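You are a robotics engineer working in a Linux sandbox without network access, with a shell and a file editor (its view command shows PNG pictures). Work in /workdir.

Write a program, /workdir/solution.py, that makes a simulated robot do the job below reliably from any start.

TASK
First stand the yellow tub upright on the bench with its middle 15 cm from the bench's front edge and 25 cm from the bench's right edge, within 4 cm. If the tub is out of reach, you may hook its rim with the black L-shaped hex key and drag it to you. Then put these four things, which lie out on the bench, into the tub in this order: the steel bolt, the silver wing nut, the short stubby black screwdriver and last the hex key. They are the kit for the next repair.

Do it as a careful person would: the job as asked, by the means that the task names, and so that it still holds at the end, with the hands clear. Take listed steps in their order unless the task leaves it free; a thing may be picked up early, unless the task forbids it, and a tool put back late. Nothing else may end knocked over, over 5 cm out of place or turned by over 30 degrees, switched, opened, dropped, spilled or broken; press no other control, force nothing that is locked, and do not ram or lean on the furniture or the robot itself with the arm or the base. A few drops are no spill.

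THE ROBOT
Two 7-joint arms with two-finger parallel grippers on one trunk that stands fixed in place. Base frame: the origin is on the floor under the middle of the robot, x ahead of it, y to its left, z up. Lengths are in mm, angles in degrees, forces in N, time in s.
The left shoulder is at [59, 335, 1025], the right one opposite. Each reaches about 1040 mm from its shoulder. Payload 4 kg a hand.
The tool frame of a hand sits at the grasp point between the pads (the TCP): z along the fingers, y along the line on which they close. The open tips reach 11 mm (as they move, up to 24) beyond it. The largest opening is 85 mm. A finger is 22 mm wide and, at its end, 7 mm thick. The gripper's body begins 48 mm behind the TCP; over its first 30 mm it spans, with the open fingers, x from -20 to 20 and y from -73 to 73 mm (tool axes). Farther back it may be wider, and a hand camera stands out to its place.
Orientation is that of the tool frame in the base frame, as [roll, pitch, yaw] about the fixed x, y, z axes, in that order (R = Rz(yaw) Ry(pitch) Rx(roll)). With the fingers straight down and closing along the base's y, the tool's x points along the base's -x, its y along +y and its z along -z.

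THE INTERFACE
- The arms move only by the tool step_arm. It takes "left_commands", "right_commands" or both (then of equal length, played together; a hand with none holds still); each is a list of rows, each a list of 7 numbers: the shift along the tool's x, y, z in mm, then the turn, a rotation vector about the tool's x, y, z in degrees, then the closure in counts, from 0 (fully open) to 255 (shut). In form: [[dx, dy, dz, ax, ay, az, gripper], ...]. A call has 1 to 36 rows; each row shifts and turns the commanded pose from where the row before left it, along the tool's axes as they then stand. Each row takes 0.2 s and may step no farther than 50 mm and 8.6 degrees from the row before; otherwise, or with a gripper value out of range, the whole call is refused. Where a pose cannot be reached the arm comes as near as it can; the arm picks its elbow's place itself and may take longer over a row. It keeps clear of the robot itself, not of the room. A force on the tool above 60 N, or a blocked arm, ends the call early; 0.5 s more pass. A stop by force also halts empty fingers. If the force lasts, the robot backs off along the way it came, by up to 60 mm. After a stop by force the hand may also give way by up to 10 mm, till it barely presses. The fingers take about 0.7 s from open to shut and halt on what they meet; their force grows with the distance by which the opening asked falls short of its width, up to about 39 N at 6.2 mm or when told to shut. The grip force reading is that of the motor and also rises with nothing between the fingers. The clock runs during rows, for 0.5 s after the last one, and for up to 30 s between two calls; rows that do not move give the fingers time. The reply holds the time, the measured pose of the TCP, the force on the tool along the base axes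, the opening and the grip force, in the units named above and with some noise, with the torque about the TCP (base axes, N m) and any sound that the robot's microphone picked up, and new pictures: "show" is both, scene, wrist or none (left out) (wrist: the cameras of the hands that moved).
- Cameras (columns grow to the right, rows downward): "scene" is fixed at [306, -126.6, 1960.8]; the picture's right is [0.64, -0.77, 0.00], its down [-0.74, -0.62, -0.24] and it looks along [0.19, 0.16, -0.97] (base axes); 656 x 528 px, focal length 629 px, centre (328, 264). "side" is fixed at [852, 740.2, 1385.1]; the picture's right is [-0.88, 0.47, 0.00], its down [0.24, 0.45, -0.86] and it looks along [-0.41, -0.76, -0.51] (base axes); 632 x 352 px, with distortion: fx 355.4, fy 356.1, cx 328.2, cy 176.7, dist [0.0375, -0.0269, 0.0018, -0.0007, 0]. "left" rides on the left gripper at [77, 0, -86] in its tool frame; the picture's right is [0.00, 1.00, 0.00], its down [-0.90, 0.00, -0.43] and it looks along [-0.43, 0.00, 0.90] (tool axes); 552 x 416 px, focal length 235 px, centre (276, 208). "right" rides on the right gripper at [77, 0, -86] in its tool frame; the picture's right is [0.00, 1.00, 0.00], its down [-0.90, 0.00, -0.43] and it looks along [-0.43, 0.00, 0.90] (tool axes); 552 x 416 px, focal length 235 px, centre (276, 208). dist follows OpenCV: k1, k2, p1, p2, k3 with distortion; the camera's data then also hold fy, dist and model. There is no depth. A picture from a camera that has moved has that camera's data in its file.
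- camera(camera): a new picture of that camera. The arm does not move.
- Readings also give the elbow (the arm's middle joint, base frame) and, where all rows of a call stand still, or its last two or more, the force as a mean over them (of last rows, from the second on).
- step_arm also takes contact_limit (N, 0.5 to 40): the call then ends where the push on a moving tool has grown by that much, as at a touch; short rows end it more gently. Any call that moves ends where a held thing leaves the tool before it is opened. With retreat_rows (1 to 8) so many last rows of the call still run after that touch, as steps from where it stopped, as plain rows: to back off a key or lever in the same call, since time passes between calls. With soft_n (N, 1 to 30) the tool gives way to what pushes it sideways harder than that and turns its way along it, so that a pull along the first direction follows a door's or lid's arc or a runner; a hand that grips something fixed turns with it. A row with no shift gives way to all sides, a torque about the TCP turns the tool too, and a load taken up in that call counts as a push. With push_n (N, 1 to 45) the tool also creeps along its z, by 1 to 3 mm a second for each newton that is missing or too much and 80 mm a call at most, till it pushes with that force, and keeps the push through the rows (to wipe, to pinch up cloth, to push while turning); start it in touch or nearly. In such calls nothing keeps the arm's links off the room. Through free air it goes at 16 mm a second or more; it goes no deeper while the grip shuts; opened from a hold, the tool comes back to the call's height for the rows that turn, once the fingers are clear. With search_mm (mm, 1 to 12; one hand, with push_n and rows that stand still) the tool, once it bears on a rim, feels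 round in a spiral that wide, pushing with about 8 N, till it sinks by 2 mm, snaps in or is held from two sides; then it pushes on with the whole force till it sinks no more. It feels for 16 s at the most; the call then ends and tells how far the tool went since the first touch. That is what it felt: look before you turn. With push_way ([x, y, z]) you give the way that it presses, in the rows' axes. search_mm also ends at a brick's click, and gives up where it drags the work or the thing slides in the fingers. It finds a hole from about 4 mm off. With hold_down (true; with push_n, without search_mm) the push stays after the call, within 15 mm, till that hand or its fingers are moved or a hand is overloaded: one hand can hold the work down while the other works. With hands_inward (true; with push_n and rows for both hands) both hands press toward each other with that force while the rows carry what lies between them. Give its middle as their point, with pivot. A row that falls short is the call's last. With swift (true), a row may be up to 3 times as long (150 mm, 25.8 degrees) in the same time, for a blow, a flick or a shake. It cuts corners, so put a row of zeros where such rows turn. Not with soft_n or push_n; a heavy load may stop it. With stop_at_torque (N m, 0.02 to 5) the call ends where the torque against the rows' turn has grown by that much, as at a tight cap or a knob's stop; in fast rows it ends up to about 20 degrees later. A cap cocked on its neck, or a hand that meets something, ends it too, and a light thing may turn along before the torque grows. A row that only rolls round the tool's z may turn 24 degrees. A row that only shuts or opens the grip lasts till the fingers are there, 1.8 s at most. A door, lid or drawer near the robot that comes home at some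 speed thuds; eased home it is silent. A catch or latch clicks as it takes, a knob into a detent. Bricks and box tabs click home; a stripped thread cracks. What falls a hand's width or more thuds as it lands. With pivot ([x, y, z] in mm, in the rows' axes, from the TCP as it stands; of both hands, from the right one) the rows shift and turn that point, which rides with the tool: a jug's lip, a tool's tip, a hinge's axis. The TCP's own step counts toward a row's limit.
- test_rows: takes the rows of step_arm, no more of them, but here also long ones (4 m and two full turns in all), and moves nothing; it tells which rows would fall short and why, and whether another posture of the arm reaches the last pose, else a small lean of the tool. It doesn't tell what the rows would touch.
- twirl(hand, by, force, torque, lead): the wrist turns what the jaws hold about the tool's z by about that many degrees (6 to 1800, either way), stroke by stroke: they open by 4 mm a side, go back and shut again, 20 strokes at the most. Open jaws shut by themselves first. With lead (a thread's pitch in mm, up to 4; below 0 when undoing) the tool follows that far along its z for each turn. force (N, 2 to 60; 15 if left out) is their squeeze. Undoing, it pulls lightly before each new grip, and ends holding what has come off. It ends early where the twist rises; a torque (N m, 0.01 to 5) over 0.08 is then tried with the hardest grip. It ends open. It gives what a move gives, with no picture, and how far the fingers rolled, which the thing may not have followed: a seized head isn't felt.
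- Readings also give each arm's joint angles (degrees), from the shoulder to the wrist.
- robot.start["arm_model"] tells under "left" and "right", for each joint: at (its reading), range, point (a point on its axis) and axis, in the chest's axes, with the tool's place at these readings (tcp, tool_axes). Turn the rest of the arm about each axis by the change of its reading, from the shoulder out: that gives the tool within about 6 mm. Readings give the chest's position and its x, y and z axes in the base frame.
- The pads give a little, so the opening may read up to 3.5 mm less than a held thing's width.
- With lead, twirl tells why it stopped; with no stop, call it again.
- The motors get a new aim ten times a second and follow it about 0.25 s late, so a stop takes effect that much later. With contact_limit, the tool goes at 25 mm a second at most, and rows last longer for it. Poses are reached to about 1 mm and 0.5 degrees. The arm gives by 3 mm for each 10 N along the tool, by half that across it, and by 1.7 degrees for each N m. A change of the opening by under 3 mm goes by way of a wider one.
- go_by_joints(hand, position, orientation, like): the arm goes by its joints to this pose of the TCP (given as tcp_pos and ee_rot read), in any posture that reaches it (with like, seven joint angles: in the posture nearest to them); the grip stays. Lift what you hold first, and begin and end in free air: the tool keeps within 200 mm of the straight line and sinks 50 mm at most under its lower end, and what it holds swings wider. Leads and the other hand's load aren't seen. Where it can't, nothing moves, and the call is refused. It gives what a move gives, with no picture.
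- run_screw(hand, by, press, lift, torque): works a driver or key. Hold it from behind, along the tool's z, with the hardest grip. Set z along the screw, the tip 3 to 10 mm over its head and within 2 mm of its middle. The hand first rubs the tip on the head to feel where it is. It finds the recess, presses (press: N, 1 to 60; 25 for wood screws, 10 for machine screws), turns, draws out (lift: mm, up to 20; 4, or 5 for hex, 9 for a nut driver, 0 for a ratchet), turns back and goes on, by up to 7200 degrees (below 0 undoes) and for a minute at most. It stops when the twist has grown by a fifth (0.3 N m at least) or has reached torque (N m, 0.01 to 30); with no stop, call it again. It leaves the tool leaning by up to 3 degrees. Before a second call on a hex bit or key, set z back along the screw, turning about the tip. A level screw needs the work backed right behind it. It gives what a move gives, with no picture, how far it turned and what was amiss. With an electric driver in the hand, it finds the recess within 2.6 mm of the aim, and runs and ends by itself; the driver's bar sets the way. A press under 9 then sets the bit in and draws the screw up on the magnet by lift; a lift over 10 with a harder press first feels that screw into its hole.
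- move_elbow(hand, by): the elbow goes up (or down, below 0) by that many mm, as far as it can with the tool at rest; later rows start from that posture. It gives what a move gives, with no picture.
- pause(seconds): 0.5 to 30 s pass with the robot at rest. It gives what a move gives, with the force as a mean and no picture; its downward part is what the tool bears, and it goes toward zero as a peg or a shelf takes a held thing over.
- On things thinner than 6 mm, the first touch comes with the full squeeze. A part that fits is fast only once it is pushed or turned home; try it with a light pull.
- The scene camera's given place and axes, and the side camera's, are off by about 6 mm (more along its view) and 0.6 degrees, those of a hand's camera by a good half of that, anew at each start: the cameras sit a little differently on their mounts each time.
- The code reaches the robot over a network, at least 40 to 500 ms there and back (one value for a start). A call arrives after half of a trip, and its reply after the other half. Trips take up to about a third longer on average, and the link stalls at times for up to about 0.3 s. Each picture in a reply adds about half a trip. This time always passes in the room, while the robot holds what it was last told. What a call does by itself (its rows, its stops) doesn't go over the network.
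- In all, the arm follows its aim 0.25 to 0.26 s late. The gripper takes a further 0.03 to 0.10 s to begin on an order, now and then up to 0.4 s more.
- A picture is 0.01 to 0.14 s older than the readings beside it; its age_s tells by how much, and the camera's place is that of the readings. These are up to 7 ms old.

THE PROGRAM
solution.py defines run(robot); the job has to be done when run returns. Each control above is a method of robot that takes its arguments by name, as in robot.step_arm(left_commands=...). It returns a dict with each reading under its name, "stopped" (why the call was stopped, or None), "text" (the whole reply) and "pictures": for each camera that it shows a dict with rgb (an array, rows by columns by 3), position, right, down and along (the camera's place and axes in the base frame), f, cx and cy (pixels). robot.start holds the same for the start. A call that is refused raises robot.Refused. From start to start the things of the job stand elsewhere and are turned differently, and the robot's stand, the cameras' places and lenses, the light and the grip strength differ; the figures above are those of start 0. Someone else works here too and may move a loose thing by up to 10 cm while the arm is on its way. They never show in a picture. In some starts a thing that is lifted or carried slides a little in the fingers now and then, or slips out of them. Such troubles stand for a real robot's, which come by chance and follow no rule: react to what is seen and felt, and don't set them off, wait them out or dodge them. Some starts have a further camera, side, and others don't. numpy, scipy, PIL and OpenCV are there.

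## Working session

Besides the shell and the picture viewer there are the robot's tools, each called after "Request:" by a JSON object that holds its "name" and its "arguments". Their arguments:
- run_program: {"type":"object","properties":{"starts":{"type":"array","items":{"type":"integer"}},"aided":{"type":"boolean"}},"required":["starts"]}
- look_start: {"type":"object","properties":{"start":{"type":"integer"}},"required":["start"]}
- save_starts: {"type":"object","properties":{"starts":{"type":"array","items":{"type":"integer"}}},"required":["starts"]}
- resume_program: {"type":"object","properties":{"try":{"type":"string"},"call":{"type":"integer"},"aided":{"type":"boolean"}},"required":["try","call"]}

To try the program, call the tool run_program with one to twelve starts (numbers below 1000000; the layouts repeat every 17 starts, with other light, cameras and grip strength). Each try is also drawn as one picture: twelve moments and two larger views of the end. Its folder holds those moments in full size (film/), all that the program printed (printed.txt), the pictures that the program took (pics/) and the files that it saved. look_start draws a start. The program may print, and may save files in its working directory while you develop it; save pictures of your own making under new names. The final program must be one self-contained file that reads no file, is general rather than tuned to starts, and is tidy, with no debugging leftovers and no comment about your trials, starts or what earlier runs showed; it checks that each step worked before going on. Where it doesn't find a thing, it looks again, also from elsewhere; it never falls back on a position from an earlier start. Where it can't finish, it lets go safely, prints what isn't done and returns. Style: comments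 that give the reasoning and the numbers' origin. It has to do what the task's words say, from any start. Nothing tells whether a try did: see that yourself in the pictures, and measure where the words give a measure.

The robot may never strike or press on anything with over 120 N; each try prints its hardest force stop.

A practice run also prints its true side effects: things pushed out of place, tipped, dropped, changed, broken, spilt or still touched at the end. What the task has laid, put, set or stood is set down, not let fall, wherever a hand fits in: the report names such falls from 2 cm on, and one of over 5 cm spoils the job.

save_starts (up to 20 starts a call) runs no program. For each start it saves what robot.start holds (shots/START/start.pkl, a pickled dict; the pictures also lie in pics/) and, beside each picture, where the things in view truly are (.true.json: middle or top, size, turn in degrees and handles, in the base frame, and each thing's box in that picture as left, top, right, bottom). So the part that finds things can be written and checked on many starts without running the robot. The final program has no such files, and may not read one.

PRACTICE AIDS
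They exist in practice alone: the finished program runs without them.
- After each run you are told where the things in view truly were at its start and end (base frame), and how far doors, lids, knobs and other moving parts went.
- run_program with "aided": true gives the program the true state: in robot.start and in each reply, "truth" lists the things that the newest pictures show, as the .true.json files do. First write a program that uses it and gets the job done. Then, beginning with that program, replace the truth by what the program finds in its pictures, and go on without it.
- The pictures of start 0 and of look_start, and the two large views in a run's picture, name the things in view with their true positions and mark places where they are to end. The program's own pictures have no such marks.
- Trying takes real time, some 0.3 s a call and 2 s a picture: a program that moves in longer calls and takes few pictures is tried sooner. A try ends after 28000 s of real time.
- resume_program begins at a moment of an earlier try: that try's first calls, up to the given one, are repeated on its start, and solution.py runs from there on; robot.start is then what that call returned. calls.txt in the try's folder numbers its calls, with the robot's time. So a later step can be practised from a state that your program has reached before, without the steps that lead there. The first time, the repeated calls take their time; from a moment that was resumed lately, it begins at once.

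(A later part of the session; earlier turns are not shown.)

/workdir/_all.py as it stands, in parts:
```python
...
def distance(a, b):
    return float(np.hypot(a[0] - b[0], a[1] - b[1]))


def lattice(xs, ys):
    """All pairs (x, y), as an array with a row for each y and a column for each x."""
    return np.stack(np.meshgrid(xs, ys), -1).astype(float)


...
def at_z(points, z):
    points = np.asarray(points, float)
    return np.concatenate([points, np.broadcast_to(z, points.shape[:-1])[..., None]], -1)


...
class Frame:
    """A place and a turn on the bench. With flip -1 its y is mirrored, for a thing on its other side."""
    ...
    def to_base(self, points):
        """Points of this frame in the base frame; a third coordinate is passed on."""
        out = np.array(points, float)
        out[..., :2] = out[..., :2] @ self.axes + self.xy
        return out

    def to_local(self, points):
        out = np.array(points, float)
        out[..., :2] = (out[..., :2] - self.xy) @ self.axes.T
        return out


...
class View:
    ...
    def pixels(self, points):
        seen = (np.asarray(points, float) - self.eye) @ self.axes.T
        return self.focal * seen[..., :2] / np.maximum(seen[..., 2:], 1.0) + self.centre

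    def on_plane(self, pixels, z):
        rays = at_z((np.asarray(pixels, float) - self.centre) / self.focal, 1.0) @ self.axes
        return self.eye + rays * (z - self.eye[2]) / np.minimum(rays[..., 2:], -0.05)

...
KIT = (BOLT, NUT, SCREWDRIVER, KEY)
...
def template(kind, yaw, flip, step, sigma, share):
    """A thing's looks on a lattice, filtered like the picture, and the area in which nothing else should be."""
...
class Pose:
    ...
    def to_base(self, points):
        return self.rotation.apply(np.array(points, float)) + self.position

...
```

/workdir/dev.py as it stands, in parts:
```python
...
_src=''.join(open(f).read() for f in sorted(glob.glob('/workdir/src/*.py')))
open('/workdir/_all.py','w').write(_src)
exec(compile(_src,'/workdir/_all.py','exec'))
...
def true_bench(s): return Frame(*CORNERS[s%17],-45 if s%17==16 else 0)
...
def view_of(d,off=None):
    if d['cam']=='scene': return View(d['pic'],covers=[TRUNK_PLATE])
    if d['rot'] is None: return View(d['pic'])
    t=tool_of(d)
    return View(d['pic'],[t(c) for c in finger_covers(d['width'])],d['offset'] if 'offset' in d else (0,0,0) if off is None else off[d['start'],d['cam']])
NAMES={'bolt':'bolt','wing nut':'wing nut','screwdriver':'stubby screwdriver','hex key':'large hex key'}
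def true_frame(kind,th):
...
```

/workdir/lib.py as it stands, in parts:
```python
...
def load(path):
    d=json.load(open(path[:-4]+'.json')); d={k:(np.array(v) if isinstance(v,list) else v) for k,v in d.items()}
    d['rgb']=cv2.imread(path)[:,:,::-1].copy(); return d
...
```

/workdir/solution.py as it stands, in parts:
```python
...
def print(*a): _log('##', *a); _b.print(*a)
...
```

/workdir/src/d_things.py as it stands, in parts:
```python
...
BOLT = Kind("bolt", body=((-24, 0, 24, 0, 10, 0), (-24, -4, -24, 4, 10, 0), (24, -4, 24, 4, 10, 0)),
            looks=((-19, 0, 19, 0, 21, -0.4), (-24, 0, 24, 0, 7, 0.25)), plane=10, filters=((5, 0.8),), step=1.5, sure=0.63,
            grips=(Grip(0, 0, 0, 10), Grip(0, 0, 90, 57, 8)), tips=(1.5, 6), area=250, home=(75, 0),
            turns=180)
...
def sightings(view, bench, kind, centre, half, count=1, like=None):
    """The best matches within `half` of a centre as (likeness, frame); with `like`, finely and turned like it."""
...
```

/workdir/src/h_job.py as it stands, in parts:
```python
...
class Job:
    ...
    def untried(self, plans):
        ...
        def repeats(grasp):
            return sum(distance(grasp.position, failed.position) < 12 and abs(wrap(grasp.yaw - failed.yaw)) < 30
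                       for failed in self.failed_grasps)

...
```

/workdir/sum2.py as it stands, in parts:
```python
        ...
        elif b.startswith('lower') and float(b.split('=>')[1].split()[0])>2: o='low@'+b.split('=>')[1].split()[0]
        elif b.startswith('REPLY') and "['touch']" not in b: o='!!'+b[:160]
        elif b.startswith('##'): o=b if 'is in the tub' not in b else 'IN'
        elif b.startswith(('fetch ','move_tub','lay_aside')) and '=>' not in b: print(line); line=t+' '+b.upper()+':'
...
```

```bash
cd /workdir; python3 sum2.py runs/011*
```

```text
===== runs/011_start10 [' 684.3 real 1125.1991324424744 cpu 82.12705134']
 corner [F(406,-302,1) 108]; corner [F(417,-690,-2) 17.6]; corner [F(422,-653,-4) 43]; corner [F(464,-657,-0) 59]; bolt 0.54/0.52; wing 0.88/0.51; scre 0.71/0.58; hex 0.86/0.58; tub(mis 0.96 A177 ERR 0.7 1 at [379 82]);
92.6 MOVE_TUB: plan 8.0 r lean 0,0 w3/36 dz 0; mv 0.78; grip 3.2; low@36; low@36; tub(mis 0.78 A0 ERR 1.3 1 at [148 245]);
120.5 FETCH BOLT: ex 0.53  ERR bolt [380 -4.1] 83; ex 0.52  ERR bolt [-2.6 -0.35] -1; ex 0.43  ERR bolt [8.0 16.0] -1; ex 0.41  ERR bolt [10.0 289] -31; bolt 0.64/0.62; wing 0.88/0.51; scre 0.71/0.58; hex 0.86/0.58; ex 0.53  ERR bolt [-2.0 0.16] -1; ex 0.46  ERR bolt [32 -245] 84; ex 0.50  ERR bolt [401 334] 83; ex 0.49  ERR bolt [292 260] 60; plan 13.1 l lean 0,0 w10/30 dz 4; low 0.22/0.67; ## Looking again, because the bolt is no longer where it was.; tub(mis 1.22 A0 ERR 1.3 0 at [150 244]);
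256.3 FETCH BOLT: bolt 0.62/0.61; wing 0.88/0.51; scre 0.71/0.58; hex 0.86/0.58; ex 0.52  ERR bolt [-1.51 0.10] -1; ex 0.48  ERR bolt [33 -245] 84; ex 0.53  ERR bolt [402 358] 83; ex 0.52  ERR bolt [363 -4.9] 83; plan 13.5 r lean 0,0 w10/30 dz 3; low 0.37/0.51; ## Looking again, because the bolt is no longer where it was.; tub(mis 0.85 A0 ERR 1.2 1 at [148 245]);
387.5 FETCH BOLT: bolt 0.63/0.61; wing 0.88/0.51; scre 0.71/0.58; hex 0.86/0.58; ex 0.52  ERR bolt [-2.5 0.22] -1; ex 0.51  ERR bolt [31 -248] 83; ex 0.51  ERR bolt [401 332] 83; ex 0.51  ERR bolt [422 360] 83; plan 21.4 l lean 12,0 w10/21 dz 4; low 0.38/0.45; grip 9.5; mv 3.3; mv 3.5; low@3.1; tub(mis 1.17 A572 ERR 1.8 0 at [151 246]); IN;
516.0 FETCH WING NUT: ex 0.82  ERR wing nut [-0.24 -1.30] 1; plan 19.1 l lean 0,0 w12.5/32.5 dz 4; low 0.66/0.66; grip 12.2; mv 5.4; mv 0.79; low@2.2; tub(mis 1.20 A842 ERR 1.7 0 at [151 247]); IN;
551.7 FETCH SCREWDRIVER: ex 0.75  ERR screwdriver [1.92 1.19] -0; plan 29.2 r lean -12,0 w6/26 dz 8; low 0.66/0.66; grip 6.3; mv 5.5; mv 0.63; tub(mis 0.77 A2704 ERR 1.5 0 at [150 247]); IN;
600.0 FETCH HEX KEY: ex 0.94  ERR hex key [0.84 -0.49] 0; plan 32.6 l lean 0,0 w8.5/28.5 dz 22; low 0.87/0.87; grip 8.8; mv 3.4; !!REPLY ['left hand out of reach, approached as far as the arm can: row 13 (row 13: joint 1 at its end (1 is at the shoulder); short by 6.0 mm and 4.0 degrees)'];
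631.2 LAY_ASIDE LEFT: low@3.4; ## Looking again, because the left arm did not reach its pose.; !!REPLY ['left hand out of reach, approached as far as the arm can: row 5 (row 5: joint 1 at its end (1 is at the shoulder); short by 22.0 mm and 3.0 degrees)']; ## Looking again, because the left arm did not reach its pose.; !!REPLY ['left hand out of reach, approached as far as the arm can: row 1 (row 1: joint 1 at its end (1 is at the shoulder); short by 22.0 mm and 3.0 degrees)']; ## Looking again, because the left arm did not reach its pose.; !!REPLY ['left hand out of reach, approached as far as the arm can: row 1 (row 1: joint 1 at its end (1 is at the shoulder); short by 21.0 mm and 3.0 degrees)']; ## Looking again, because the left arm did not reach its pose.; !!REPLY ['left hand out of reach, approached as far as the arm can: row 1 (row 1: joint 1 at its end (1 is at the shoulder); short by 19.0 mm and 2.0 degrees)']; ## Looking again, because the left arm did not reach its pose.; !!REPLY ['left hand out of reach, approached as far as the arm can: row 1 (row 1: joint 1 at its end (1 is at the shoulder); short by 20.0 mm and 2.0 degrees)']; ## Looking again, because the left arm did not reach its pose.; !!REPLY ['left hand out of reach, approached as far as the arm can: row 1 (row 1: joint 1 at its end (1 is at the shoulder); short by 19.0 mm and 2.0 degrees)']; ## Looking again, because the left arm did not reach its pose.; !!REPLY ['left hand out of reach, approached as far as the arm can: row 1 (row 1: joint 1 at its end (1 is at the shoulder); short by 18.0 mm and 2.0 degrees)']; ## Looking again, because the left arm did not reach its pose.; !!REPLY ['left hand out of reach, approached as far as the arm can: row 1 (row 1: joint 1 at its end (1 is at the shoulder);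 short by 18.0 mm and 2.0 degrees)']; ## Looking again, because the left arm did not reach its pose.; !!REPLY ['left hand out of reach, approached as far as the arm can: row 1 (row 1: joint 1 at its end (1 is at the shoulder); short by 17.0 mm and 2.0 degrees)']; ## Looking again, because the left arm did not reach its pose.; !!REPLY ['left hand out of reach, approached as far as the arm can: row 1 (row 1: joint 1 at its end (1 is at the shoulder); short by 16.0 mm and 2.0 degrees)']; ## Looking again, because the left arm did not reach its pose.; !!REPLY ['left hand out of reach, approached as far as the arm can: row 1 (row 1: joint 1 at its end (1 is at the shoulder); short by 16.0 mm and 2.0 degrees)']; ## Looking again, because the left arm did not reach its pose.; !!REPLY ['left hand out of reach, approached as far as the arm can: row 1 (row 1: joint 1 at its end (1 is at the shoulder); short by 15.0 mm and 2.0 degrees)']; ## Looking again, because the left arm did not reach its pose.; !!REPLY ['left hand out of reach, approached as far as the arm can: row 1 (row 1: joint 1 at its end (1 is at the shoulder); short by 15.0 mm and 2.0 degrees)']; ## Looking again, because the left arm did not reach its pose.; !!REPLY ['left hand out of reach, approached as far as the arm can: row 1 (row 1: joint 1 at its end (1 is at the shoulder); short by 15.0 mm and 2.0 degrees)']; !!REPLY ['left hand out of reach, approached as far as the arm can: row 1 (row 1: joint 1 at its end (1 is at the shoulder); short by 14.0 mm and 2.0 degrees)']; !!REPLY ['left hand out of reach, approached as far as the arm can: row 1 (row 1: joint 1 at its end (1 is at the shoulder); short by 15.0 mm and 2.0 degrees)']; ## Looking again, because the left arm did not reach its pose.; !!REPLY ['left hand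 out of reach, approached as far as the arm can: row 1 (row 1: joint 1 at its end (1 is at the shoulder); short by 15.0 mm and 2.0 degrees)']; !!REPLY ['left hand out of reach, approached as far as the arm can: row 1 (row 1: joint 1 at its end (1 is at the shoulder); short by 14.0 mm and 2.0 degrees)']; !!REPLY ['left hand out of reach, approached as far as the arm can: row 1 (row 1: joint 1 at its end (1 is at the shoulder); short by 13.0 mm and 2.0 degrees)']; ## Looking again, because the left arm did not reach its pose.; !!REPLY ['left hand out of reach, approached as far as the arm can: row 1 (row 1: joint 1 at its end (1 is at the shoulder); short by 14.0 mm and 2.0 degrees)']; !!REPLY ['left hand out of reach, approached as far as the arm can: row 1 (row 1: joint 1 at its end (1 is at the shoulder); short by 14.0 mm and 2.0 degrees)']; !!REPLY ['left hand out of reach, approached as far as the arm can: row 1 (row 1: joint 1 at its end (1 is at the shoulder); short by 13.0 mm and 2.0 degrees)']; ## Looking again, because the left arm did not reach its pose.; !!REPLY ['left hand out of reach, approached as far as the arm can: row 1 (row 1: joint 1 at its end (1 is at the shoulder); short by 13.0 mm and 2.0 degrees)']; !!REPLY ['left hand out of reach, approached as far as the arm can: row 1 (row 1: joint 1 at its end (1 is at the shoulder); short by 13.0 mm and 2.0 degrees)']; !!REPLY ['left hand out of reach, approached as far as the arm can: row 1 (row 1: joint 1 at its end (1 is at the shoulder); short by 13.0 mm and 2.0 degrees)']; ## Looking again, because the left arm did not reach its pose.; !!REPLY ['left hand out of reach, approached as far as the arm can: row 1 (row 1: joint 1 at its end (1 is at the shoulder); short by 12.0 mm and 2.0 degrees)']; !!REPLY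 ['left hand out of reach, approached as far as the arm can: row 1 (row 1: joint 1 at its end (1 is at the shoulder); short by 12.0 mm and 2.0 degrees)']; !!REPLY ['left hand out of reach, approached as far as the arm can: row 1 (row 1: joint 1 at its end (1 is at the shoulder); short by 12.0 mm and 2.0 degrees)']; ## Looking again, because the left arm did not reach its pose.; !!REPLY ['left hand out of reach, approached as far as the arm can: row 1 (row 1: joint 1 at its end (1 is at the shoulder); short by 12.0 mm and 2.0 degrees)']; !!REPLY ['left hand out of reach, approached as far as the arm can: row 1 (row 1: joint 1 at its end (1 is at the shoulder); short by 12.0 mm and 2.0 degrees)']; !!REPLY ['left hand out of reach, approached as far as the arm can: row 1 (row 1: joint 1 at its end (1 is at the shoulder); short by 12.0 mm and 2.0 degrees)']; ## Looking again, because the left arm did not reach its pose.; !!REPLY ['left hand out of reach, approached as far as the arm can: row 1 (row 1: joint 1 at its end (1 is at the shoulder); short by 12.0 mm and 2.0 degrees)']; !!REPLY ['left hand out of reach, approached as far as the arm can: row 1 (row 1: joint 1 at its end (1 is at the shoulder); short by 12.0 mm and 2.0 degrees)']; !!REPLY ['left hand out of reach, approached as far as the arm can: row 1 (row 1: joint 1 at its end (1 is at the shoulder); short by 13.0 mm and 2.0 degrees)']; ## Looking again, because the left arm did not reach its pose.; !!REPLY ['left hand out of reach, approached as far as the arm can: row 1 (row 1: joint 1 at its end (1 is at the shoulder); short by 12.0 mm and 2.0 degrees)']; !!REPLY ['left hand out of reach, approached as far as the arm can: row 1 (row 1: joint 1 at its end (1 is at the shoulder); short by 12.0 mm and 2.0 degrees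)']; !!REPLY ['left hand out of reach, approached as far as the arm can: row 1 (row 1: joint 1 at its end (1 is at the shoulder); short by 12.0 mm and 2.0 degrees)']; ## Looking again, because the left arm did not reach its pose.; !!REPLY ['left hand out of reach, approached as far as the arm can: row 1 (row 1: joint 1 at its end (1 is at the shoulder); short by 13.0 mm and 2.0 degrees)']; !!REPLY ['left hand out of reach, approached as far as the arm can: row 1 (row 1: joint 1 at its end (1 is at the shoulder); short by 12.0 mm and 2.0 degrees)']; !!REPLY ['left hand out of reach, approached as far as the arm can: row 1 (row 1: joint 1 at its end (1 is at the shoulder); short by 12.0 mm and 2.0 degrees)']; ## Looking again, because the left arm did not reach its pose.; !!REPLY ['left hand out of reach, approached as far as the arm can: row 1 (row 1: joint 1 at its end (1 is at the shoulder); short by 12.0 mm and 2.0 degrees)']; !!REPLY ['left hand out of reach, approached as far as the arm can: row 1 (row 1: joint 1 at its end (1 is at the shoulder); short by 12.0 mm and 2.0 degrees)']; !!REPLY ['left hand out of reach, approached as far as the arm can: row 1 (row 1: joint 1 at its end (1 is at the shoulder); short by 12.0 mm and 2.0 degrees)']; ## Looking again, because the left arm did not reach its pose.; ## Not done, because there were too many setbacks: packing the hex key.;
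===== runs/011_start14 [' 309.6 real 489.68014669418335 cpu 33.241341357']
 corner [F(359,-250,-0) 144]; bolt 0.78/0.48; wing 0.80/0.44; scre 0.69/0.54; hex 0.80/0.60; tub(mis 1.94 A0 ERR 1.6 -0 at [419 76]);
82.7 MOVE_TUB: plan 7.6 r lean 0,0 w3/36 dz 0; mv 1.29; grip 2.6; low@7.4; tub(mis 1.75 A0 ERR 1.8 -0 at [150 249]);
114.6 FETCH BOLT: ex 0.73  ERR bolt [2.1 0.27] 2; plan 32.2 r lean -12,0 w57/77 dz 4; low 0.32/0.36; grip 57.2; mv 5.7; mv 0.81; low@3.0; tub(mis 1.69 A540 ERR 1.8 -0 at [150 249]); IN;
154.5 FETCH WING NUT: ex 0.86  ERR wing nut [-0.62 -0.28] 0; plan 16.9 l lean 12,0 w12.5/32.5 dz 4; low 0.80/0.80; grip 12.4; mv 5.8; mv 1.92; low@2.1; tub(mis 1.51 A848 ERR 1.5 -0 at [150 249]); IN;
203.6 FETCH SCREWDRIVER: ex 0.78  ERR screwdriver [1.77 -0.53] -2; plan 46.7 r lean 0,0 w34/54 dz 18; low 0.67/0.67; grip 35.5; mv 5.8; mv 1.42; tub(mis 1.62 A2314 ERR 2.3 -0 at [151 247]); IN;
252.9 FETCH HEX KEY: ex 0.94  ERR hex key [-0.20 1.25] -0; plan 32.7 l lean 12,0 w8.5/28.5 dz 22; low 0.83/0.83; grip 9.1; mv 5.6; mv 1.12; low@5.4; tub(mis 1.63 A2942 ERR 2.5 -0 at [151 247]); IN; mv 5.5; ## The tub stands at its place with the kit in it.;
===== runs/011_start15 [' 384.9 real 637.773960351944 cpu 43.097935589']
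 corner [F(355,-350,0) 110]; corner [F(362,-541,1) 17.1]; corner [F(394,-650,-2) 13.1]; corner [F(357,-535,-0) 15.5]; bolt 0.66/0.53; wing 0.80/0.43; scre 0.79/0.57; hex 0.81/0.71; tub(mis 1.44 A0 ERR 0.8 0 at [414 118]);
99.1 MOVE_TUB: plan 15.2 r lean 10,0 w3/36 dz 0; mv 1.66; grip 2.7; low@6.4; tub(mis 1.35 A0 ERR 1.3 0 at [169 251]);
130.3 FETCH BOLT: ex 0.81  ERR bolt [-1.31 1.26] 2; plan 12.4 r lean 0,0 w10/30 dz 4; low 0.79/0.79; grip 9.5; mv 3.6; mv 0.98; low@2.6; tub(mis 1.43 A571 ERR 1.1 0 at [169 249]); IN;
165.4 FETCH WING NUT: ex 0.88  ERR wing nut [1.31 -0.37] 0; plan 21.3 l lean 0,0 w12.5/32.5 dz 4; low 0.68/0.67; grip 12.7; mv 3.8; mv 1.75; low@3.0; tub(mis 1.37 A878 ERR 1.5 -0 at [169 250]); IN;
209.7 FETCH SCREWDRIVER: ex 0.77  ERR screwdriver [0.99 -0.23] 0; plan 33.2 r lean 25,0 w6/26 dz 9; low 0.04/0.10; ## Looking again, because the screwdriver is no longer where it was.; tub(mis 1.36 A910 ERR 1.1 0 at [169 249]);
239.5 FETCH SCREWDRIVER: ex 0.76  ERR screwdriver [2.2 1.62] 4 tilt 22; plan 30.6 r lean -12,12 w6/26 dz 6; low 0.54/0.54; ## Looking again, because the fingers halted at 0.0 mm instead of 6 mm.; tub(mis 1.34 A891 ERR 1.1 0 at [169 249]);
272.2 FETCH SCREWDRIVER: ex 0.77  ERR screwdriver [1.20 0.30] 3 tilt 22; plan 29.0 r lean 25,0 w6/26 dz 4; low 0.56/0.57; ## Looking again, because the fingers halted at 0.4 mm instead of 6 mm.; tub(mis 1.37 A894 ERR 0.9 0 at [169 249]);
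301.3 FETCH SCREWDRIVER: ex 0.77  ERR screwdriver [2.3 1.34] 3 tilt 22; plan 29.3 r lean -12,0 w6/26 dz 8; low 0.68/0.68; grip 6.1; mv 3.8; mv 3.0; tub(mis 1.33 A2536 ERR 0.8 0 at [169 250]); IN;
341.5 FETCH HEX KEY: ex 0.93  ERR hex key [-0.26 -0.25] 0; plan 31.5 r lean 12,0 w8.5/28.5 dz 22; low 0.85/0.85; grip 8.8; mv 3.5; mv 1.16; tub(mis 1.41 A3112 ERR 1.4 0 at [168 250]); IN; mv 3.6; ## The tub stands at its place with the kit in it.;
===== runs/011_start16 [' 270.6 real 457.811594247818 cpu 32.920777089']
 corner [F(77,-502,-45) 146]; bolt 0.80/0.43; wing 0.75/0.37; scre 0.70/0.55; hex 0.82/0.51; tub(mis 1.46 A0 ERR 0.5 -0 at [497 118]);
65.2 MOVE_TUB: plan 5.2 r lean 0,0 w3/36 dz 0; low@2.6; mv 1.18; grip 2.9; low@8.9; tub(mis 1.42 A0 ERR 1.1 0 at [148 241]);
97.1 FETCH BOLT: ex 0.80  ERR bolt [2.9 -0.74] 1; plan 13.6 r lean -12,0 w10/30 dz 4; low 0.57/0.57; grip 9.6; mv 3.3; mv 1.76; low@2.8; tub(mis 1.31 A543 ERR 1.0 0 at [147 241]); IN;
137.2 FETCH WING NUT: ex 0.73  ERR wing nut [0.00 0.48] 0; plan 20.4 r lean -12,0 w12.5/32.5 dz 4; low 0.52/0.52; grip 12.5; mv 2.9; mv 1.27; low@5.3; tub(mis 1.43 A772 ERR 1.4 0 at [148 241]); IN;
179.9 FETCH SCREWDRIVER: ex 0.78  ERR screwdriver [1.23 -0.83] -1; plan 38.3 r lean 38,12 w6/26 dz 8; low 0.55/0.55; grip 6.3; mv 3.2; mv -0.22; tub(mis 1.33 A2200 ERR 1.4 0 at [147 241]); IN;
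222.9 FETCH HEX KEY: ex 0.91  ERR hex key [-0.09 1.40] -1; plan 32.4 r lean -12,0 w8.5/28.5 dz 23; low 0.85/0.85; grip 8.8; mv 2.9; mv 2.6; low@6.9; tub(mis 1.26 A2936 ERR 1.7 0 at [147 238]); IN; mv 3.0; ## The tub stands at its place with the kit in it.;
===== runs/011_start6 [' 387.6 real 606.7060256004333 cpu 40.065880871']
 corner [F(408,-250,-0) 125]; bolt 0.87/0.50; wing 0.84/0.51; scre 0.76/0.52; hex 0.84/0.61; tub(mis 1.52 A0 ERR 2.4 1 at [438 75]);
79.2 MOVE_TUB: plan 13.0 r lean 20,0 w3/36 dz 0; mv 1.84; grip 3.2; low@7.7; tub(mis 1.42 A0 ERR 1.5 0 at [137 260]);
112.3 FETCH BOLT: ex 0.89  ERR bolt [2.8 -0.79] 1; plan 15.8 r lean 0,0 w10/30 dz 4; low 0.85/0.85; grip 9.6; mv 4.7; mv 1.27; low@2.9; tub(mis 1.36 A588 ERR 1.0 -0 at [138 259]); IN;
152.8 FETCH WING NUT: ex 0.86  ERR wing nut [-0.14 -0.80] -1; plan 22.0 l lean 0,0 w12.5/32.5 dz 4; low 0.02/0.72; ## Looking again, because the wing nut is no longer where it was.; tub(mis 1.38 A507 ERR 1.2 -0 at [138 259]);
183.7 FETCH WING NUT: ex 0.84  ERR wing nut [0.89 -0.35] 0; plan 21.5 l lean 0,0 w12.5/32.5 dz 4; low 0.62/0.62; grip 12.5; mv 4.9; mv 0.93; low@2.1; tub(mis 1.31 A788 ERR 0.9 -0 at [139 259]); IN;
229.1 FETCH SCREWDRIVER: ex 0.74  ERR screwdriver [2.2 0.16] -2; plan 33.0 l lean 0,-25 w6/26 dz 4; low 0.58/0.57; !!REPLY ['stopped in row 1 (left hand): the held thing left the tool; the commanded pose is now the measured one']; ## Looking again, because the fingers halted at 0.0 mm instead of 6 mm.; tub(mis 1.26 A779 ERR 0.9 -0 at [138 259]);
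260.8 FETCH SCREWDRIVER: ex 0.73  ERR screwdriver [1.43 0.92] 2 tilt 22; plan 32.6 r lean -12,-12 w6/26 dz 8; low 0.56/0.56; ## Looking again, because the fingers halted at 0.1 mm instead of 6 mm.; tub(mis 1.29 A867 ERR 0.7 -0 at [139 259]);
297.8 FETCH SCREWDRIVER: ex 0.74  ERR screwdriver [2.3 1.35] 2 tilt 22; plan 46.5 r lean 0,0 w34/54 dz 18; low 0.69/0.69; grip 35.6; mv 4.6; mv 1.47; tub(mis 1.31 A2291 ERR 1.4 -0 at [138 259]); IN;
335.7 FETCH HEX KEY: ex 0.95  ERR hex key [-0.04 0.44] 0; plan 42.2 l lean 0,0 w8.5/28.5 dz 38; low 0.87/0.87; grip 8.6; mv 4.5; mv 2.3; tub(mis 1.33 A2726 ERR 1.2 -0 at [138 260]); IN; mv 5.1; ## The tub stands at its place with the kit in it.;
===== runs/011_start9 [' 542.1 real 866.211930513382 cpu 53.615579217']
 corner [F(359,-299,-0) 154]; bolt 0.80/0.50; wing 0.81/0.36; scre 0.78/0.62; hex 0.86/0.62; tub(mis 1.27 A0 ERR 1.2 0 at [401 88]);
83.5 MOVE_TUB: plan 7.7 r lean 0,0 w3/36 dz 0; mv 1.68; grip 2.8; low@41; low@39; tub(mis 1.06 A0 ERR 1.2 -0 at [153 239]);
115.2 FETCH BOLT: ex 0.75  ERR bolt [1.50 -0.59] 2; plan 13.2 l lean 0,0 w10/30 dz 4; low 0.51/0.51; grip 9.7; mv 3.2; mv 1.22; low@4.3; tub(mis 1.21 A601 ERR 0.4 -0 at [155 240]); IN;
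163.6 FETCH WING NUT: ex 0.83  ERR wing nut [0.19 -0.98] -1; plan 19.7 l lean 0,0 w12.5/32.5 dz 4; low 0.69/0.69; grip 12.5; mv 3.2; mv 0.72; low@2.1; tub(mis 1.20 A879 ERR 0.6 -0 at [154 240]); IN;
204.6 FETCH SCREWDRIVER: ex 0.75  ERR screwdriver [1.04 -0.21] -1; plan 44.5 r lean 0,0 w34/54 dz 17; low 0.66/0.66; grip 35.7; mv 3.2; !!REPLY ['stopped in row 6 (right hand): the held thing left the tool; the commanded pose is now the measured one']; ## Looking again, because the load slipped out of the fingers.; tub(mis 1.16 A947 ERR 1.7 -0 at [154 239]);
243.0 FETCH SCREWDRIVER: ex 0.70  ERR screwdriver [0.80 -0.20] -1; plan 37.1 r lean -12,-12 w6/17 dz 10; low 0.53/0.54; ## Looking again, because the fingers halted at 0.1 mm instead of 6 mm.; tub(mis 1.16 A917 ERR 1.4 -0 at [154 239]);
272.5 FETCH SCREWDRIVER: ex 0.74  ERR screwdriver [1.47 0.09] -1; plan 44.3 r lean -12,-12 w6/17 dz 10; low 0.54/0.54; ## Looking again, because the fingers halted at 0.1 mm instead of 6 mm.; tub(mis 1.02 A896 ERR 1.2 -0 at [154 240]);
300.1 FETCH SCREWDRIVER: ex 0.73  ERR screwdriver [1.48 0.06] -2; plan 44.5 l lean 12,12 w6/17 dz 10; low 0.71/0.70; ## Looking again, because the fingers halted at 0.0 mm instead of 6 mm.; tub(mis 1.13 A878 ERR 0.6 -0 at [154 240]);
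337.9 FETCH SCREWDRIVER: ex 0.74  ERR screwdriver [1.91 -0.29] -2; plan 43.6 r lean 0,0 w6/17 dz 11; low 0.52/0.52; grip 6.0; mv 3.4; !!REPLY ['stopped in row 12 (right hand): the held thing left the tool; the commanded pose is now the measured one']; ## Looking again, because the load slipped out of the fingers.; tub(mis 1.11 A914 ERR 1.4 -0 at [154 239]);
377.8 FETCH SCREWDRIVER: ex 0.70  ERR screwdriver [0.84 -0.30] -1; plan 38.1 r lean 25,12 w6/26 dz 13; low 0.46/0.45; grip 6.0; mv 2.8; !!REPLY ['stopped in row 9 (right hand): the held thing left the tool; the commanded pose is now the measured one']; ## Looking again, because the load slipped out of the fingers.; tub(mis 1.07 A902 ERR 1.2 -0 at [154 240]);
410.3 FETCH SCREWDRIVER: ex 0.73  ERR screwdriver [1.81 -0.33] -2 tilt 154; plan 45.7 r lean 0,0 w34/54 dz 18; low 0.66/0.65; grip 35.7; mv 2.8; mv 0.71; tub(mis 1.07 A2483 ERR 1.1 -0 at [154 238]); IN;
453.2 FETCH HEX KEY: ex 0.93  ERR hex key [0.30 1.12] 0; plan 33.1 l lean 12,0 w8.5/28.5 dz 22; low 0.79/0.79; grip 7.8; mv 2.8; !!REPLY ['stopped in row 11 (left hand): the held thing left the tool; the commanded pose is now the measured one']; ## Looking again, because the load slipped out of the fingers.; tub(mis 1.14 A2464 ERR 0.3 -0 at [154 238]);
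496.0 FETCH HEX KEY: ex 0.94  ERR hex key [-1.18 0.47] 0; plan 33.1 l lean 12,0 w8.5/28.5 dz 22; low 0.82/0.81; grip 8.6; mv 3.5; mv 1.86; tub(mis 1.18 A3247 ERR 0.9 -1 at [155 238]); IN; mv 3.1; ## The tub stands at its place with the kit in it.;
```

```bash
cd /workdir; sed -i "s/o='!!'+b\[:160\]/o='!!'+b[8:130] if line.count('!!')<3 else None/; s/elif b.startswith('##'): o=b if/elif b.startswith('##'): o=b.replace('Looking again, because','') if/" sum2.py; grep -n "TRUTH\|plan_\|carry\|REPLY" runs/011_start9/log.txt | grep -v touch | sed -n '1,200p' | cut -c1-170 | awk -F: '$1<75 || ($1>150)' | grep -v "bolt\|wing nut" | head -70
```

```text
1:   0.0       TRUTH parts tub [762, -212, 835] 104.0 tilt 0 [800.0, 870.0]
4:   0.0       TRUTH stubby screwdriver [445, -254, 816] 25.0 tilt 0 [800.0, 833.0]
5:   0.0       TRUTH large hex key [446, 190, 804] 175.0 tilt 0 [800.0, 807.0]
6:   0.0       TRUTH fan plug [666, 264, 807] 11.0 tilt 95 [796.0, 818.0]
11:  22.5       TRUTH pencil [699, -62, 804] -4.0 tilt 0 [800.0, 808.0]
30:  83.5   plan_tub [102] F(761,-213,14) [36] => Plan(7.7 right P(725,-173,854.0|14,0,0) open 36 w 3 -> P(471,-23,854.0|20,0,0)) 
35:  95.8       TRUTH parts tub [761, -214, 862] 104.0 tilt 3 [824.0, 900.0]
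36:  97.1       TRUTH parts tub [763, -213, 864] 104.0 tilt 2 [827.0, 901.0]
37: 101.7       TRUTH parts tub [509, -55, 845] 110.0 tilt 9 [799.0, 891.0]
38: 101.7       TRUTH pencil [699, -56, 804] -4.0 tilt 90 [800.0, 808.0]
39: 103.1   carry right P(471,-23,854.0|20,0,0) 22 => None P(471,-23,910.4|20,0,0) w 3.1 F [-0.3, -0.4, -1.7]
41: 105.0       TRUTH parts tub [515, -60, 836] 110.0 tilt 1 [800.0, 872.0]
69: 149.2   carry left P(564,-40,829.0|-70,0,0) 12 => None P(564,-39,907.7|-70,-0,0) w 9.7 F [-0.1, 1.0, 0.7]
159: 276.6   plan_fetch screwdriver F(441,-251,24) => Plan(44.3 right P(458,-238,835.4|24,-12,-12) open 17 w 6 -> P(520,-64,844.9|-10,-12,-12)) 
176: 304.2   plan_fetch screwdriver F(441,-251,24) => Plan(44.5 left P(458,-238,835.4|-156,12,12) open 17 w 6 -> P(524,-72,845.8|-160,12,12)) 
193: 340.5   plan_fetch screwdriver F(442,-251,28) => Plan(43.6 right P(458,-243,832.0|28,0,0) open 17 w 6 -> P(512,-60,842.7|50,0,0)) 
202: 366.5       TRUTH stubby screwdriver [439, -252, 864] 30.0 tilt 0 [847.0, 881.0]
203: 369.5       TRUTH stubby screwdriver [480, -172, 816] 46.0 tilt 0 [800.0, 833.0]
204: 369.5       REPLY ['stopped in row 12 (right hand): the held thing left the tool; the commanded pose is now the measured one']
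218: 384.3   plan_fetch screwdriver F(481,-172,45) => Plan(38.1 right P(493,-167,836.0|45,25,12) open 26 w 6 -> P(508,-60,849.1|-0,25,12)) 
227: 401.7       TRUTH stubby screwdriver [543, -182, 810] 78.0 tilt 154 [777.0, 842.0]
228: 401.7       REPLY ['stopped in row 9 (right hand): the held thing left the tool; the commanded pose is now the measured one']
242: 417.0   plan_fetch screwdriver F(544,-180,76) => Plan(45.7 right P(537,-208,831.1|76,0,0) open 54 w 34 -> P(476,-76,849.1|20,0,0)) 
251: 435.6       TRUTH stubby screwdriver [542, -183, 837] 78.0 tilt 156 [805.0, 869.0]
252: 439.0       TRUTH stubby screwdriver [504, -68, 893] 20.0 tilt 156 [861.0, 925.0]
253: 440.3       TRUTH stubby screwdriver [500, -66, 893] 21.0 tilt 155 [861.0, 925.0]
254: 440.3   carry right P(476,-76,849.1|20,0,0) 12 => None P(475,-75,913.8|20,-0,-0) w 35.7 F [-0.3, -0.2, -0.7]
258: 444.4       TRUTH stubby screwdriver [501, -65, 827] 21.0 tilt 155 [795.0, 859.0]
261: 446.0       TRUTH stubby screwdriver [500, -65, 814] 19.0 tilt 169 [789.0, 839.0]
275: 457.6   plan_fetch hex key F(447,206,176) => Plan(33.1 left P(430,208,825.8|-4,12,0) open 28.5 w 8.5 -> P(532,-64,847.3|-139,12,0)) 
282: 480.9       TRUTH large hex key [446, 191, 812] 176.0 tilt 25 [799.0, 824.0]
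286: 483.0       TRUTH large hex key [446, 191, 832] 176.0 tilt 25 [819.0, 844.0]
287: 487.2       TRUTH large hex key [442, 98, 804] 148.0 tilt 0 [800.0, 807.0]
288: 487.2       REPLY ['stopped in row 11 (left hand): the held thing left the tool; the commanded pose is now the measured one']
300: 500.1   plan_fetch hex key F(452,112,148) => Plan(33.1 left P(438,121,825.8|-32,12,0) open 28.5 w 8.5 -> P(532,-64,847.3|-139,12,0)) 
310: 516.0       TRUTH large hex key [442, 98, 825] 148.0 tilt 0 [822.0, 829.0]
311: 520.8       TRUTH large hex key [510, -60, 887] 41.0 tilt 0 [883.0, 891.0]
312: 522.1   carry left P(532,-64,847.3|-139,12,0) 12 => None P(532,-64,908.1|-140,12,-0) w 8.6 F [0.8, -0.1, -1.5]
316: 526.1       TRUTH large hex key [509, -61, 823] 40.0 tilt 0 [819.0, 827.0]
319: 527.7       TRUTH large hex key [510, -62, 809] 42.0 tilt 25 [789.0, 829.0]
```

```bash
cd /workdir; grep -n "pic \|examine  =>" runs/011_start10/log.txt | grep -B1 "examine" | head -24 | cut -c1-120; grep "TRUTH parts tub" runs/011_start10/log.txt | head
```

```text
61: 124.7       pic 20 right
64: 124.7   examine  => [0.53 F(399,245,90)] ERR bolt [380 -4.1] 83 tilt 0
66: 133.8       pic 21 left
69: 133.8   examine  => [0.52 F(779,288,6)] ERR bolt [-2.6 -0.35] -1 tilt 0
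71: 137.5       pic 22 left
74: 137.5   examine  => [0.43 F(770,270,6)] ERR bolt [8.0 16.0] -1 tilt 0
76: 140.6       pic 23 left
79: 140.6   examine  => [0.41 F(801,-1,156)] ERR bolt [10.0 289] -31 tilt 0
--
102: 218.8       pic 39 left
105: 218.8   examine  => [0.53 F(778,287,6)] ERR bolt [-2.0 0.16] -1 tilt 0
107: 221.7       pic 40 left
110: 221.7   examine  => [0.46 F(715,526,92)] ERR bolt [32 -245] 84 tilt 0
--
116: 232.6       pic 43 left
119: 232.6   examine  => [0.50 F(419,-93,90)] ERR bolt [401 334] 83 tilt 0
--
125: 238.5       pic 46 left
128: 238.5   examine  => [0.49 F(518,-7,68)] ERR bolt [292 260] 60 tilt 0
--
162: 335.0       pic 64 left
165: 335.0   examine  => [0.52 F(778,287,6)] ERR bolt [-1.51 0.10] -1 tilt 0
167: 339.1       pic 65 left
170: 339.1   examine  => [0.48 F(714,526,92)] ERR bolt [33 -245] 84 tilt 0
   0.0       TRUTH parts tub [784, -215, 835] 176.0 tilt 0 [800.0, 870.0]
 105.5       TRUTH parts tub [783, -214, 863] 177.0 tilt 3 [825.0, 901.0]
 106.8       TRUTH parts tub [785, -214, 866] 177.0 tilt 2 [829.0, 902.0]
 111.0       TRUTH parts tub [552, -55, 835] 160.0 tilt 0 [800.0, 870.0]
 512.5       TRUTH parts tub [553, -52, 835] 160.0 tilt 0 [800.0, 870.0]
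```

```bash
cd /workdir; cat > pk.py <<'E'
import sys,pickle,cv2,numpy as np
out,n,sc=sys.argv[1],int(sys.argv[2]),float(sys.argv[3]); ims=[]
for a in sys.argv[4:]:
    run,idx=a.split(':'); D=pickle.load(open('runs/'+run+'/data.pkl','rb'))
    for i in map(int,idx.split(',')):
        im=cv2.resize(D[i]['pic']['rgb'][:,:,::-1],(int(552*sc),int(416*sc)),interpolation=cv2.INTER_AREA)
        cv2.putText(im,f"{run.split('start')[-1]}:{i} {D[i]['label']}",(5,16),0,0.5,(0,0,255),1); ims.append(im)
while len(ims)%n: ims.append(ims[0]*0)
cv2.imwrite(out,np.vstack([np.hstack(ims[i:i+n]) for i in range(0,len(ims),n)]))
E
python3 pk.py v/a.png 3 0.85 011_start10:20,21,43,46,5,6; grep -n "pic \|tub_has\|fit_tub" runs/011_start10/log.txt | sed -n '1,40p' | cut -c1-100 | grep -B1 "tub_has\|fit_tub" | head -20; sed -n 1,400p runs/011_start10/calls.txt | head -5
```

```text
6:  11.9       pic 3 scene
7:  11.9   fit_tub  => [F(793,-228,87) 2.7] 
--
35:  92.6       pic 17 right
36:  92.6   fit_tub  => [F(783,-215,87) 0.96] 
41: 102.0       pic 18 right
42: 102.0   tub_has_moved F(783,-215,87) 6 => False n 264 [0.29 0.52 0.78]
56: 120.5       pic 19 right
57: 120.5   fit_tub  => [F(551,-55,71) 0.78] 
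1 7.1 s step_arm
2 11.9 s step_arm
3 12.1 s camera
4 12.3 s camera
5 16.9 s step_arm
```

View /workdir/v/a.png

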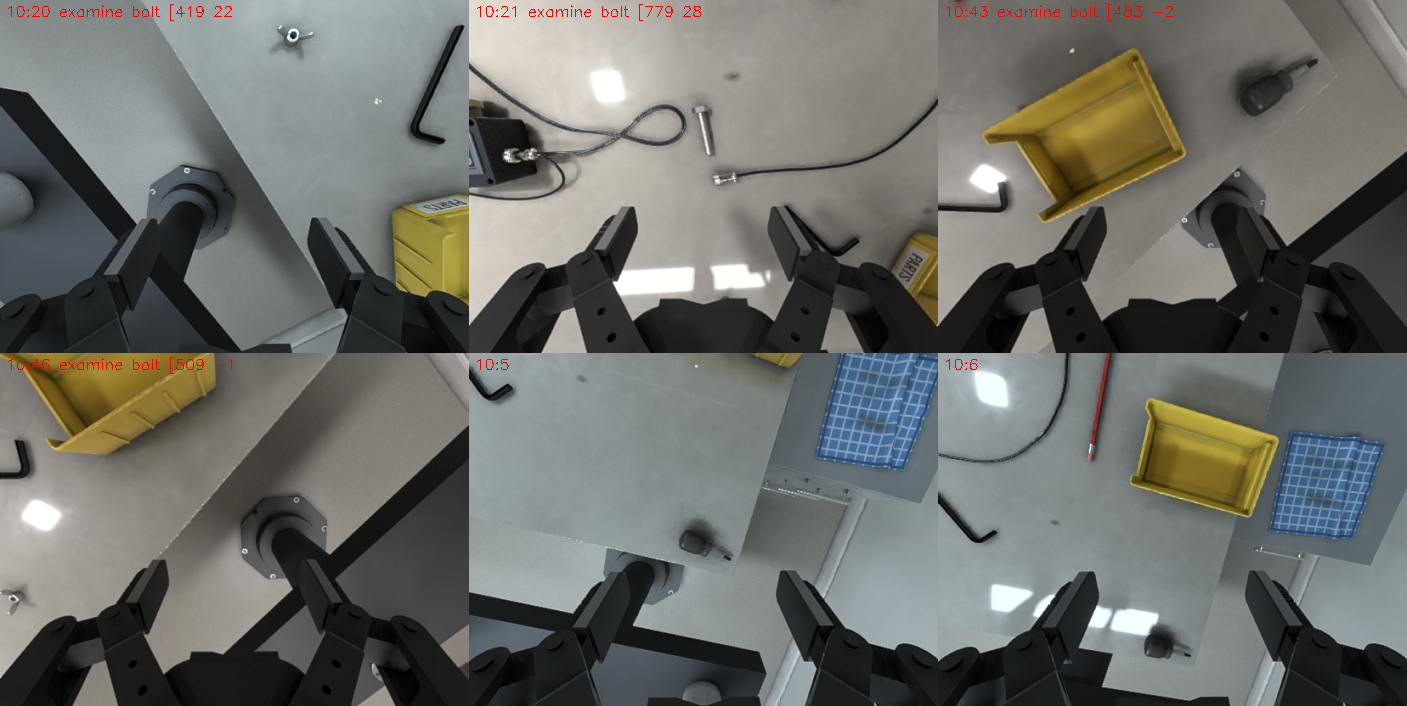

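```bash
cd /workdir; cat > mk3.py <<'E'
from dev import *
import os
D=pickle.load(open('set2.pkl','rb')); OFF=pickle.load(open('off.pkl','rb'))
for d in D: d['offset']=OFF[d['start'],d['cam']]
for r in sorted(glob.glob('runs/0[1-9]*')):
    if not os.path.exists(r+'/data.pkl') or r.startswith('runs/010'): continue
    for i,d in enumerate(pickle.load(open(r+'/data.pkl','rb'))):
        if d['cam']!='scene' and 'offset' in d and i<75 and not d['label'].startswith(('move_tub','look_into')):
            d['start']=int(r.split('start')[1]); d['id']=(r[5:],i); D.append(d)
for d in D: d['truth']={k:v for k,v in d['truth'].items() if k in NAMES.values() or k in('fan plug','parts tub')}
print(len(D)); pickle.dump(D,open('set3.pkl','wb'))
E
python3 mk3.py; cat > t20.py <<'E'
from dev import *
D=pickle.load(open('set3.pkl','rb')); ims=[]; seen=set()
for name in('bolt','fan plug'):
  for d in D:
    t=d['truth'].get(name)
    if not t or t['centre'][2]>812 or distance(t['centre'],d['pic']['position'])>(60 if name=='bolt' else 110) or not 990<d['pic']['position'][2]<1100: continue
    key=(name,d['start'],d['cam'],d['id'][0] if isinstance(d['id'],tuple) else 0)
    if key in seen: continue
    seen.add(key); v=view_of(d); f=Frame(*t['centre'][:2],t['yaw'] if name=='bolt' else true_bench(d['start']).yaw+100)
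    pts=at_z(f.to_base(lattice(np.arange(-48,48,0.5),np.arange(-25,25,0.5))),810)
    im=cv2.remap(v.rgb,v.pixels(pts).astype(np.float32),None,cv2.INTER_CUBIC).clip(0,255).astype(np.uint8)[:,:,::-1].copy()
    sc=sightings(v,true_bench(d['start']),BOLT,f.xy,12)[0][0]
    cv2.putText(im,f"{d['start']} {sc:.2f}",(3,12),0,0.45,(0,0,255),1); ims.append(im)
n=7
while len(ims)%n: ims.append(ims[0]*0)
cv2.imwrite('v/a.png',np.vstack([np.hstack(ims[i:i+n]) for i in range(0,len(ims),n)]))
E
python3 t20.py
```

```text
518
```

View /workdir/v/a.png

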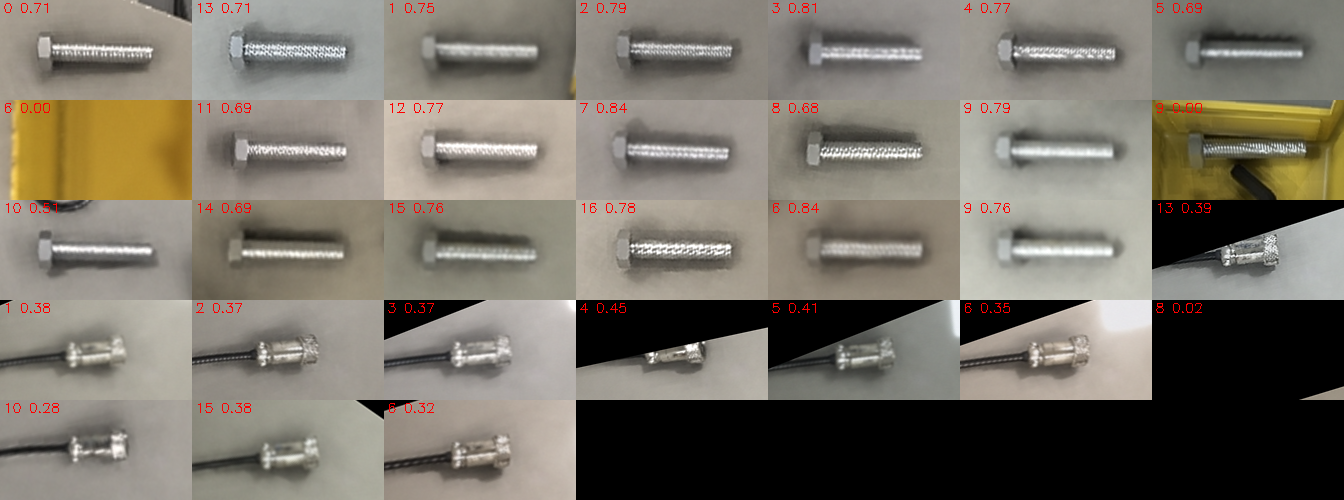

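```bash
cd /workdir; cat > t21.py <<'E'
import sys,re
src=open('/workdir/dev.py').read().replace("open('/workdir/_all.py','w')","_src=_src.replace('margin = 14','margin = PAR[0]').replace('np.clip(shade, -1.5,','np.clip(shade, PAR[1],');open('/dev/null','w')")
exec(src)
D=pickle.load(open('set3.pkl','rb'))
D=[d for d in D if 200<d['pic']['position'][2]-800<370 and d['width']>80]
K=KIT[int(sys.argv[1])]
V=[]
for d in D[::int(sys.argv[2])]:
    v=view_of(d); b=true_bench(d['start']); c=v.on_plane([276,150],800)[:2]
    if b.to_local(c)[0]>420: continue
    f=true_frame(K,d['truth']); t=d['truth'].get(NAMES[K.name])
    V.append((d,v,b,c,f,t))
print(len(V))
for PAR in eval(sys.argv[3]):
    template.cache_clear(); T=[];F=[]; k=K if len(PAR)<3 else replace(K,**PAR[2])
    for d,v,b,c,f,t in V:
        for sc,m in sightings(v,b,k,c,130,2):
            l=b.to_local(m.xy)
            if f is not None and distance(m.xy,f.xy)<12: 
                if t['centre'][2]<820: T.append((round(sc,2),d['start']))
            elif (f is None or distance(m.xy,f.xy)>90) and 12<l[0]<530 and l[1]>12: F.append((round(sc,2),d['start'],*l.round().astype(int).tolist()))
    print(K.name,PAR[:2],'T',len(T),sorted(T)[:6],'med',sorted(T)[len(T)//2][0],'\n    F',sorted(F)[::-1][:5],flush=True)
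E
(python3 t21.py 0 1 "[(14,-1.5),(8,-1.5),(5,-1.5),(8,-0.7)]" > v/o1.txt &  python3 t21.py 1 1 "[(14,-1.5),(8,-1.5),(5,-1.5)]" >v/o2.txt;  python3 t21.py 3 3 "[(14,-1.5),(8,-1.5)]" >> v/o2.txt; wait); cat v/o1.txt v/o2.txt
```

```text
Still running in the background as job /tmp/bash_jobs.1000/72a53b87152b (pid 3366).
```

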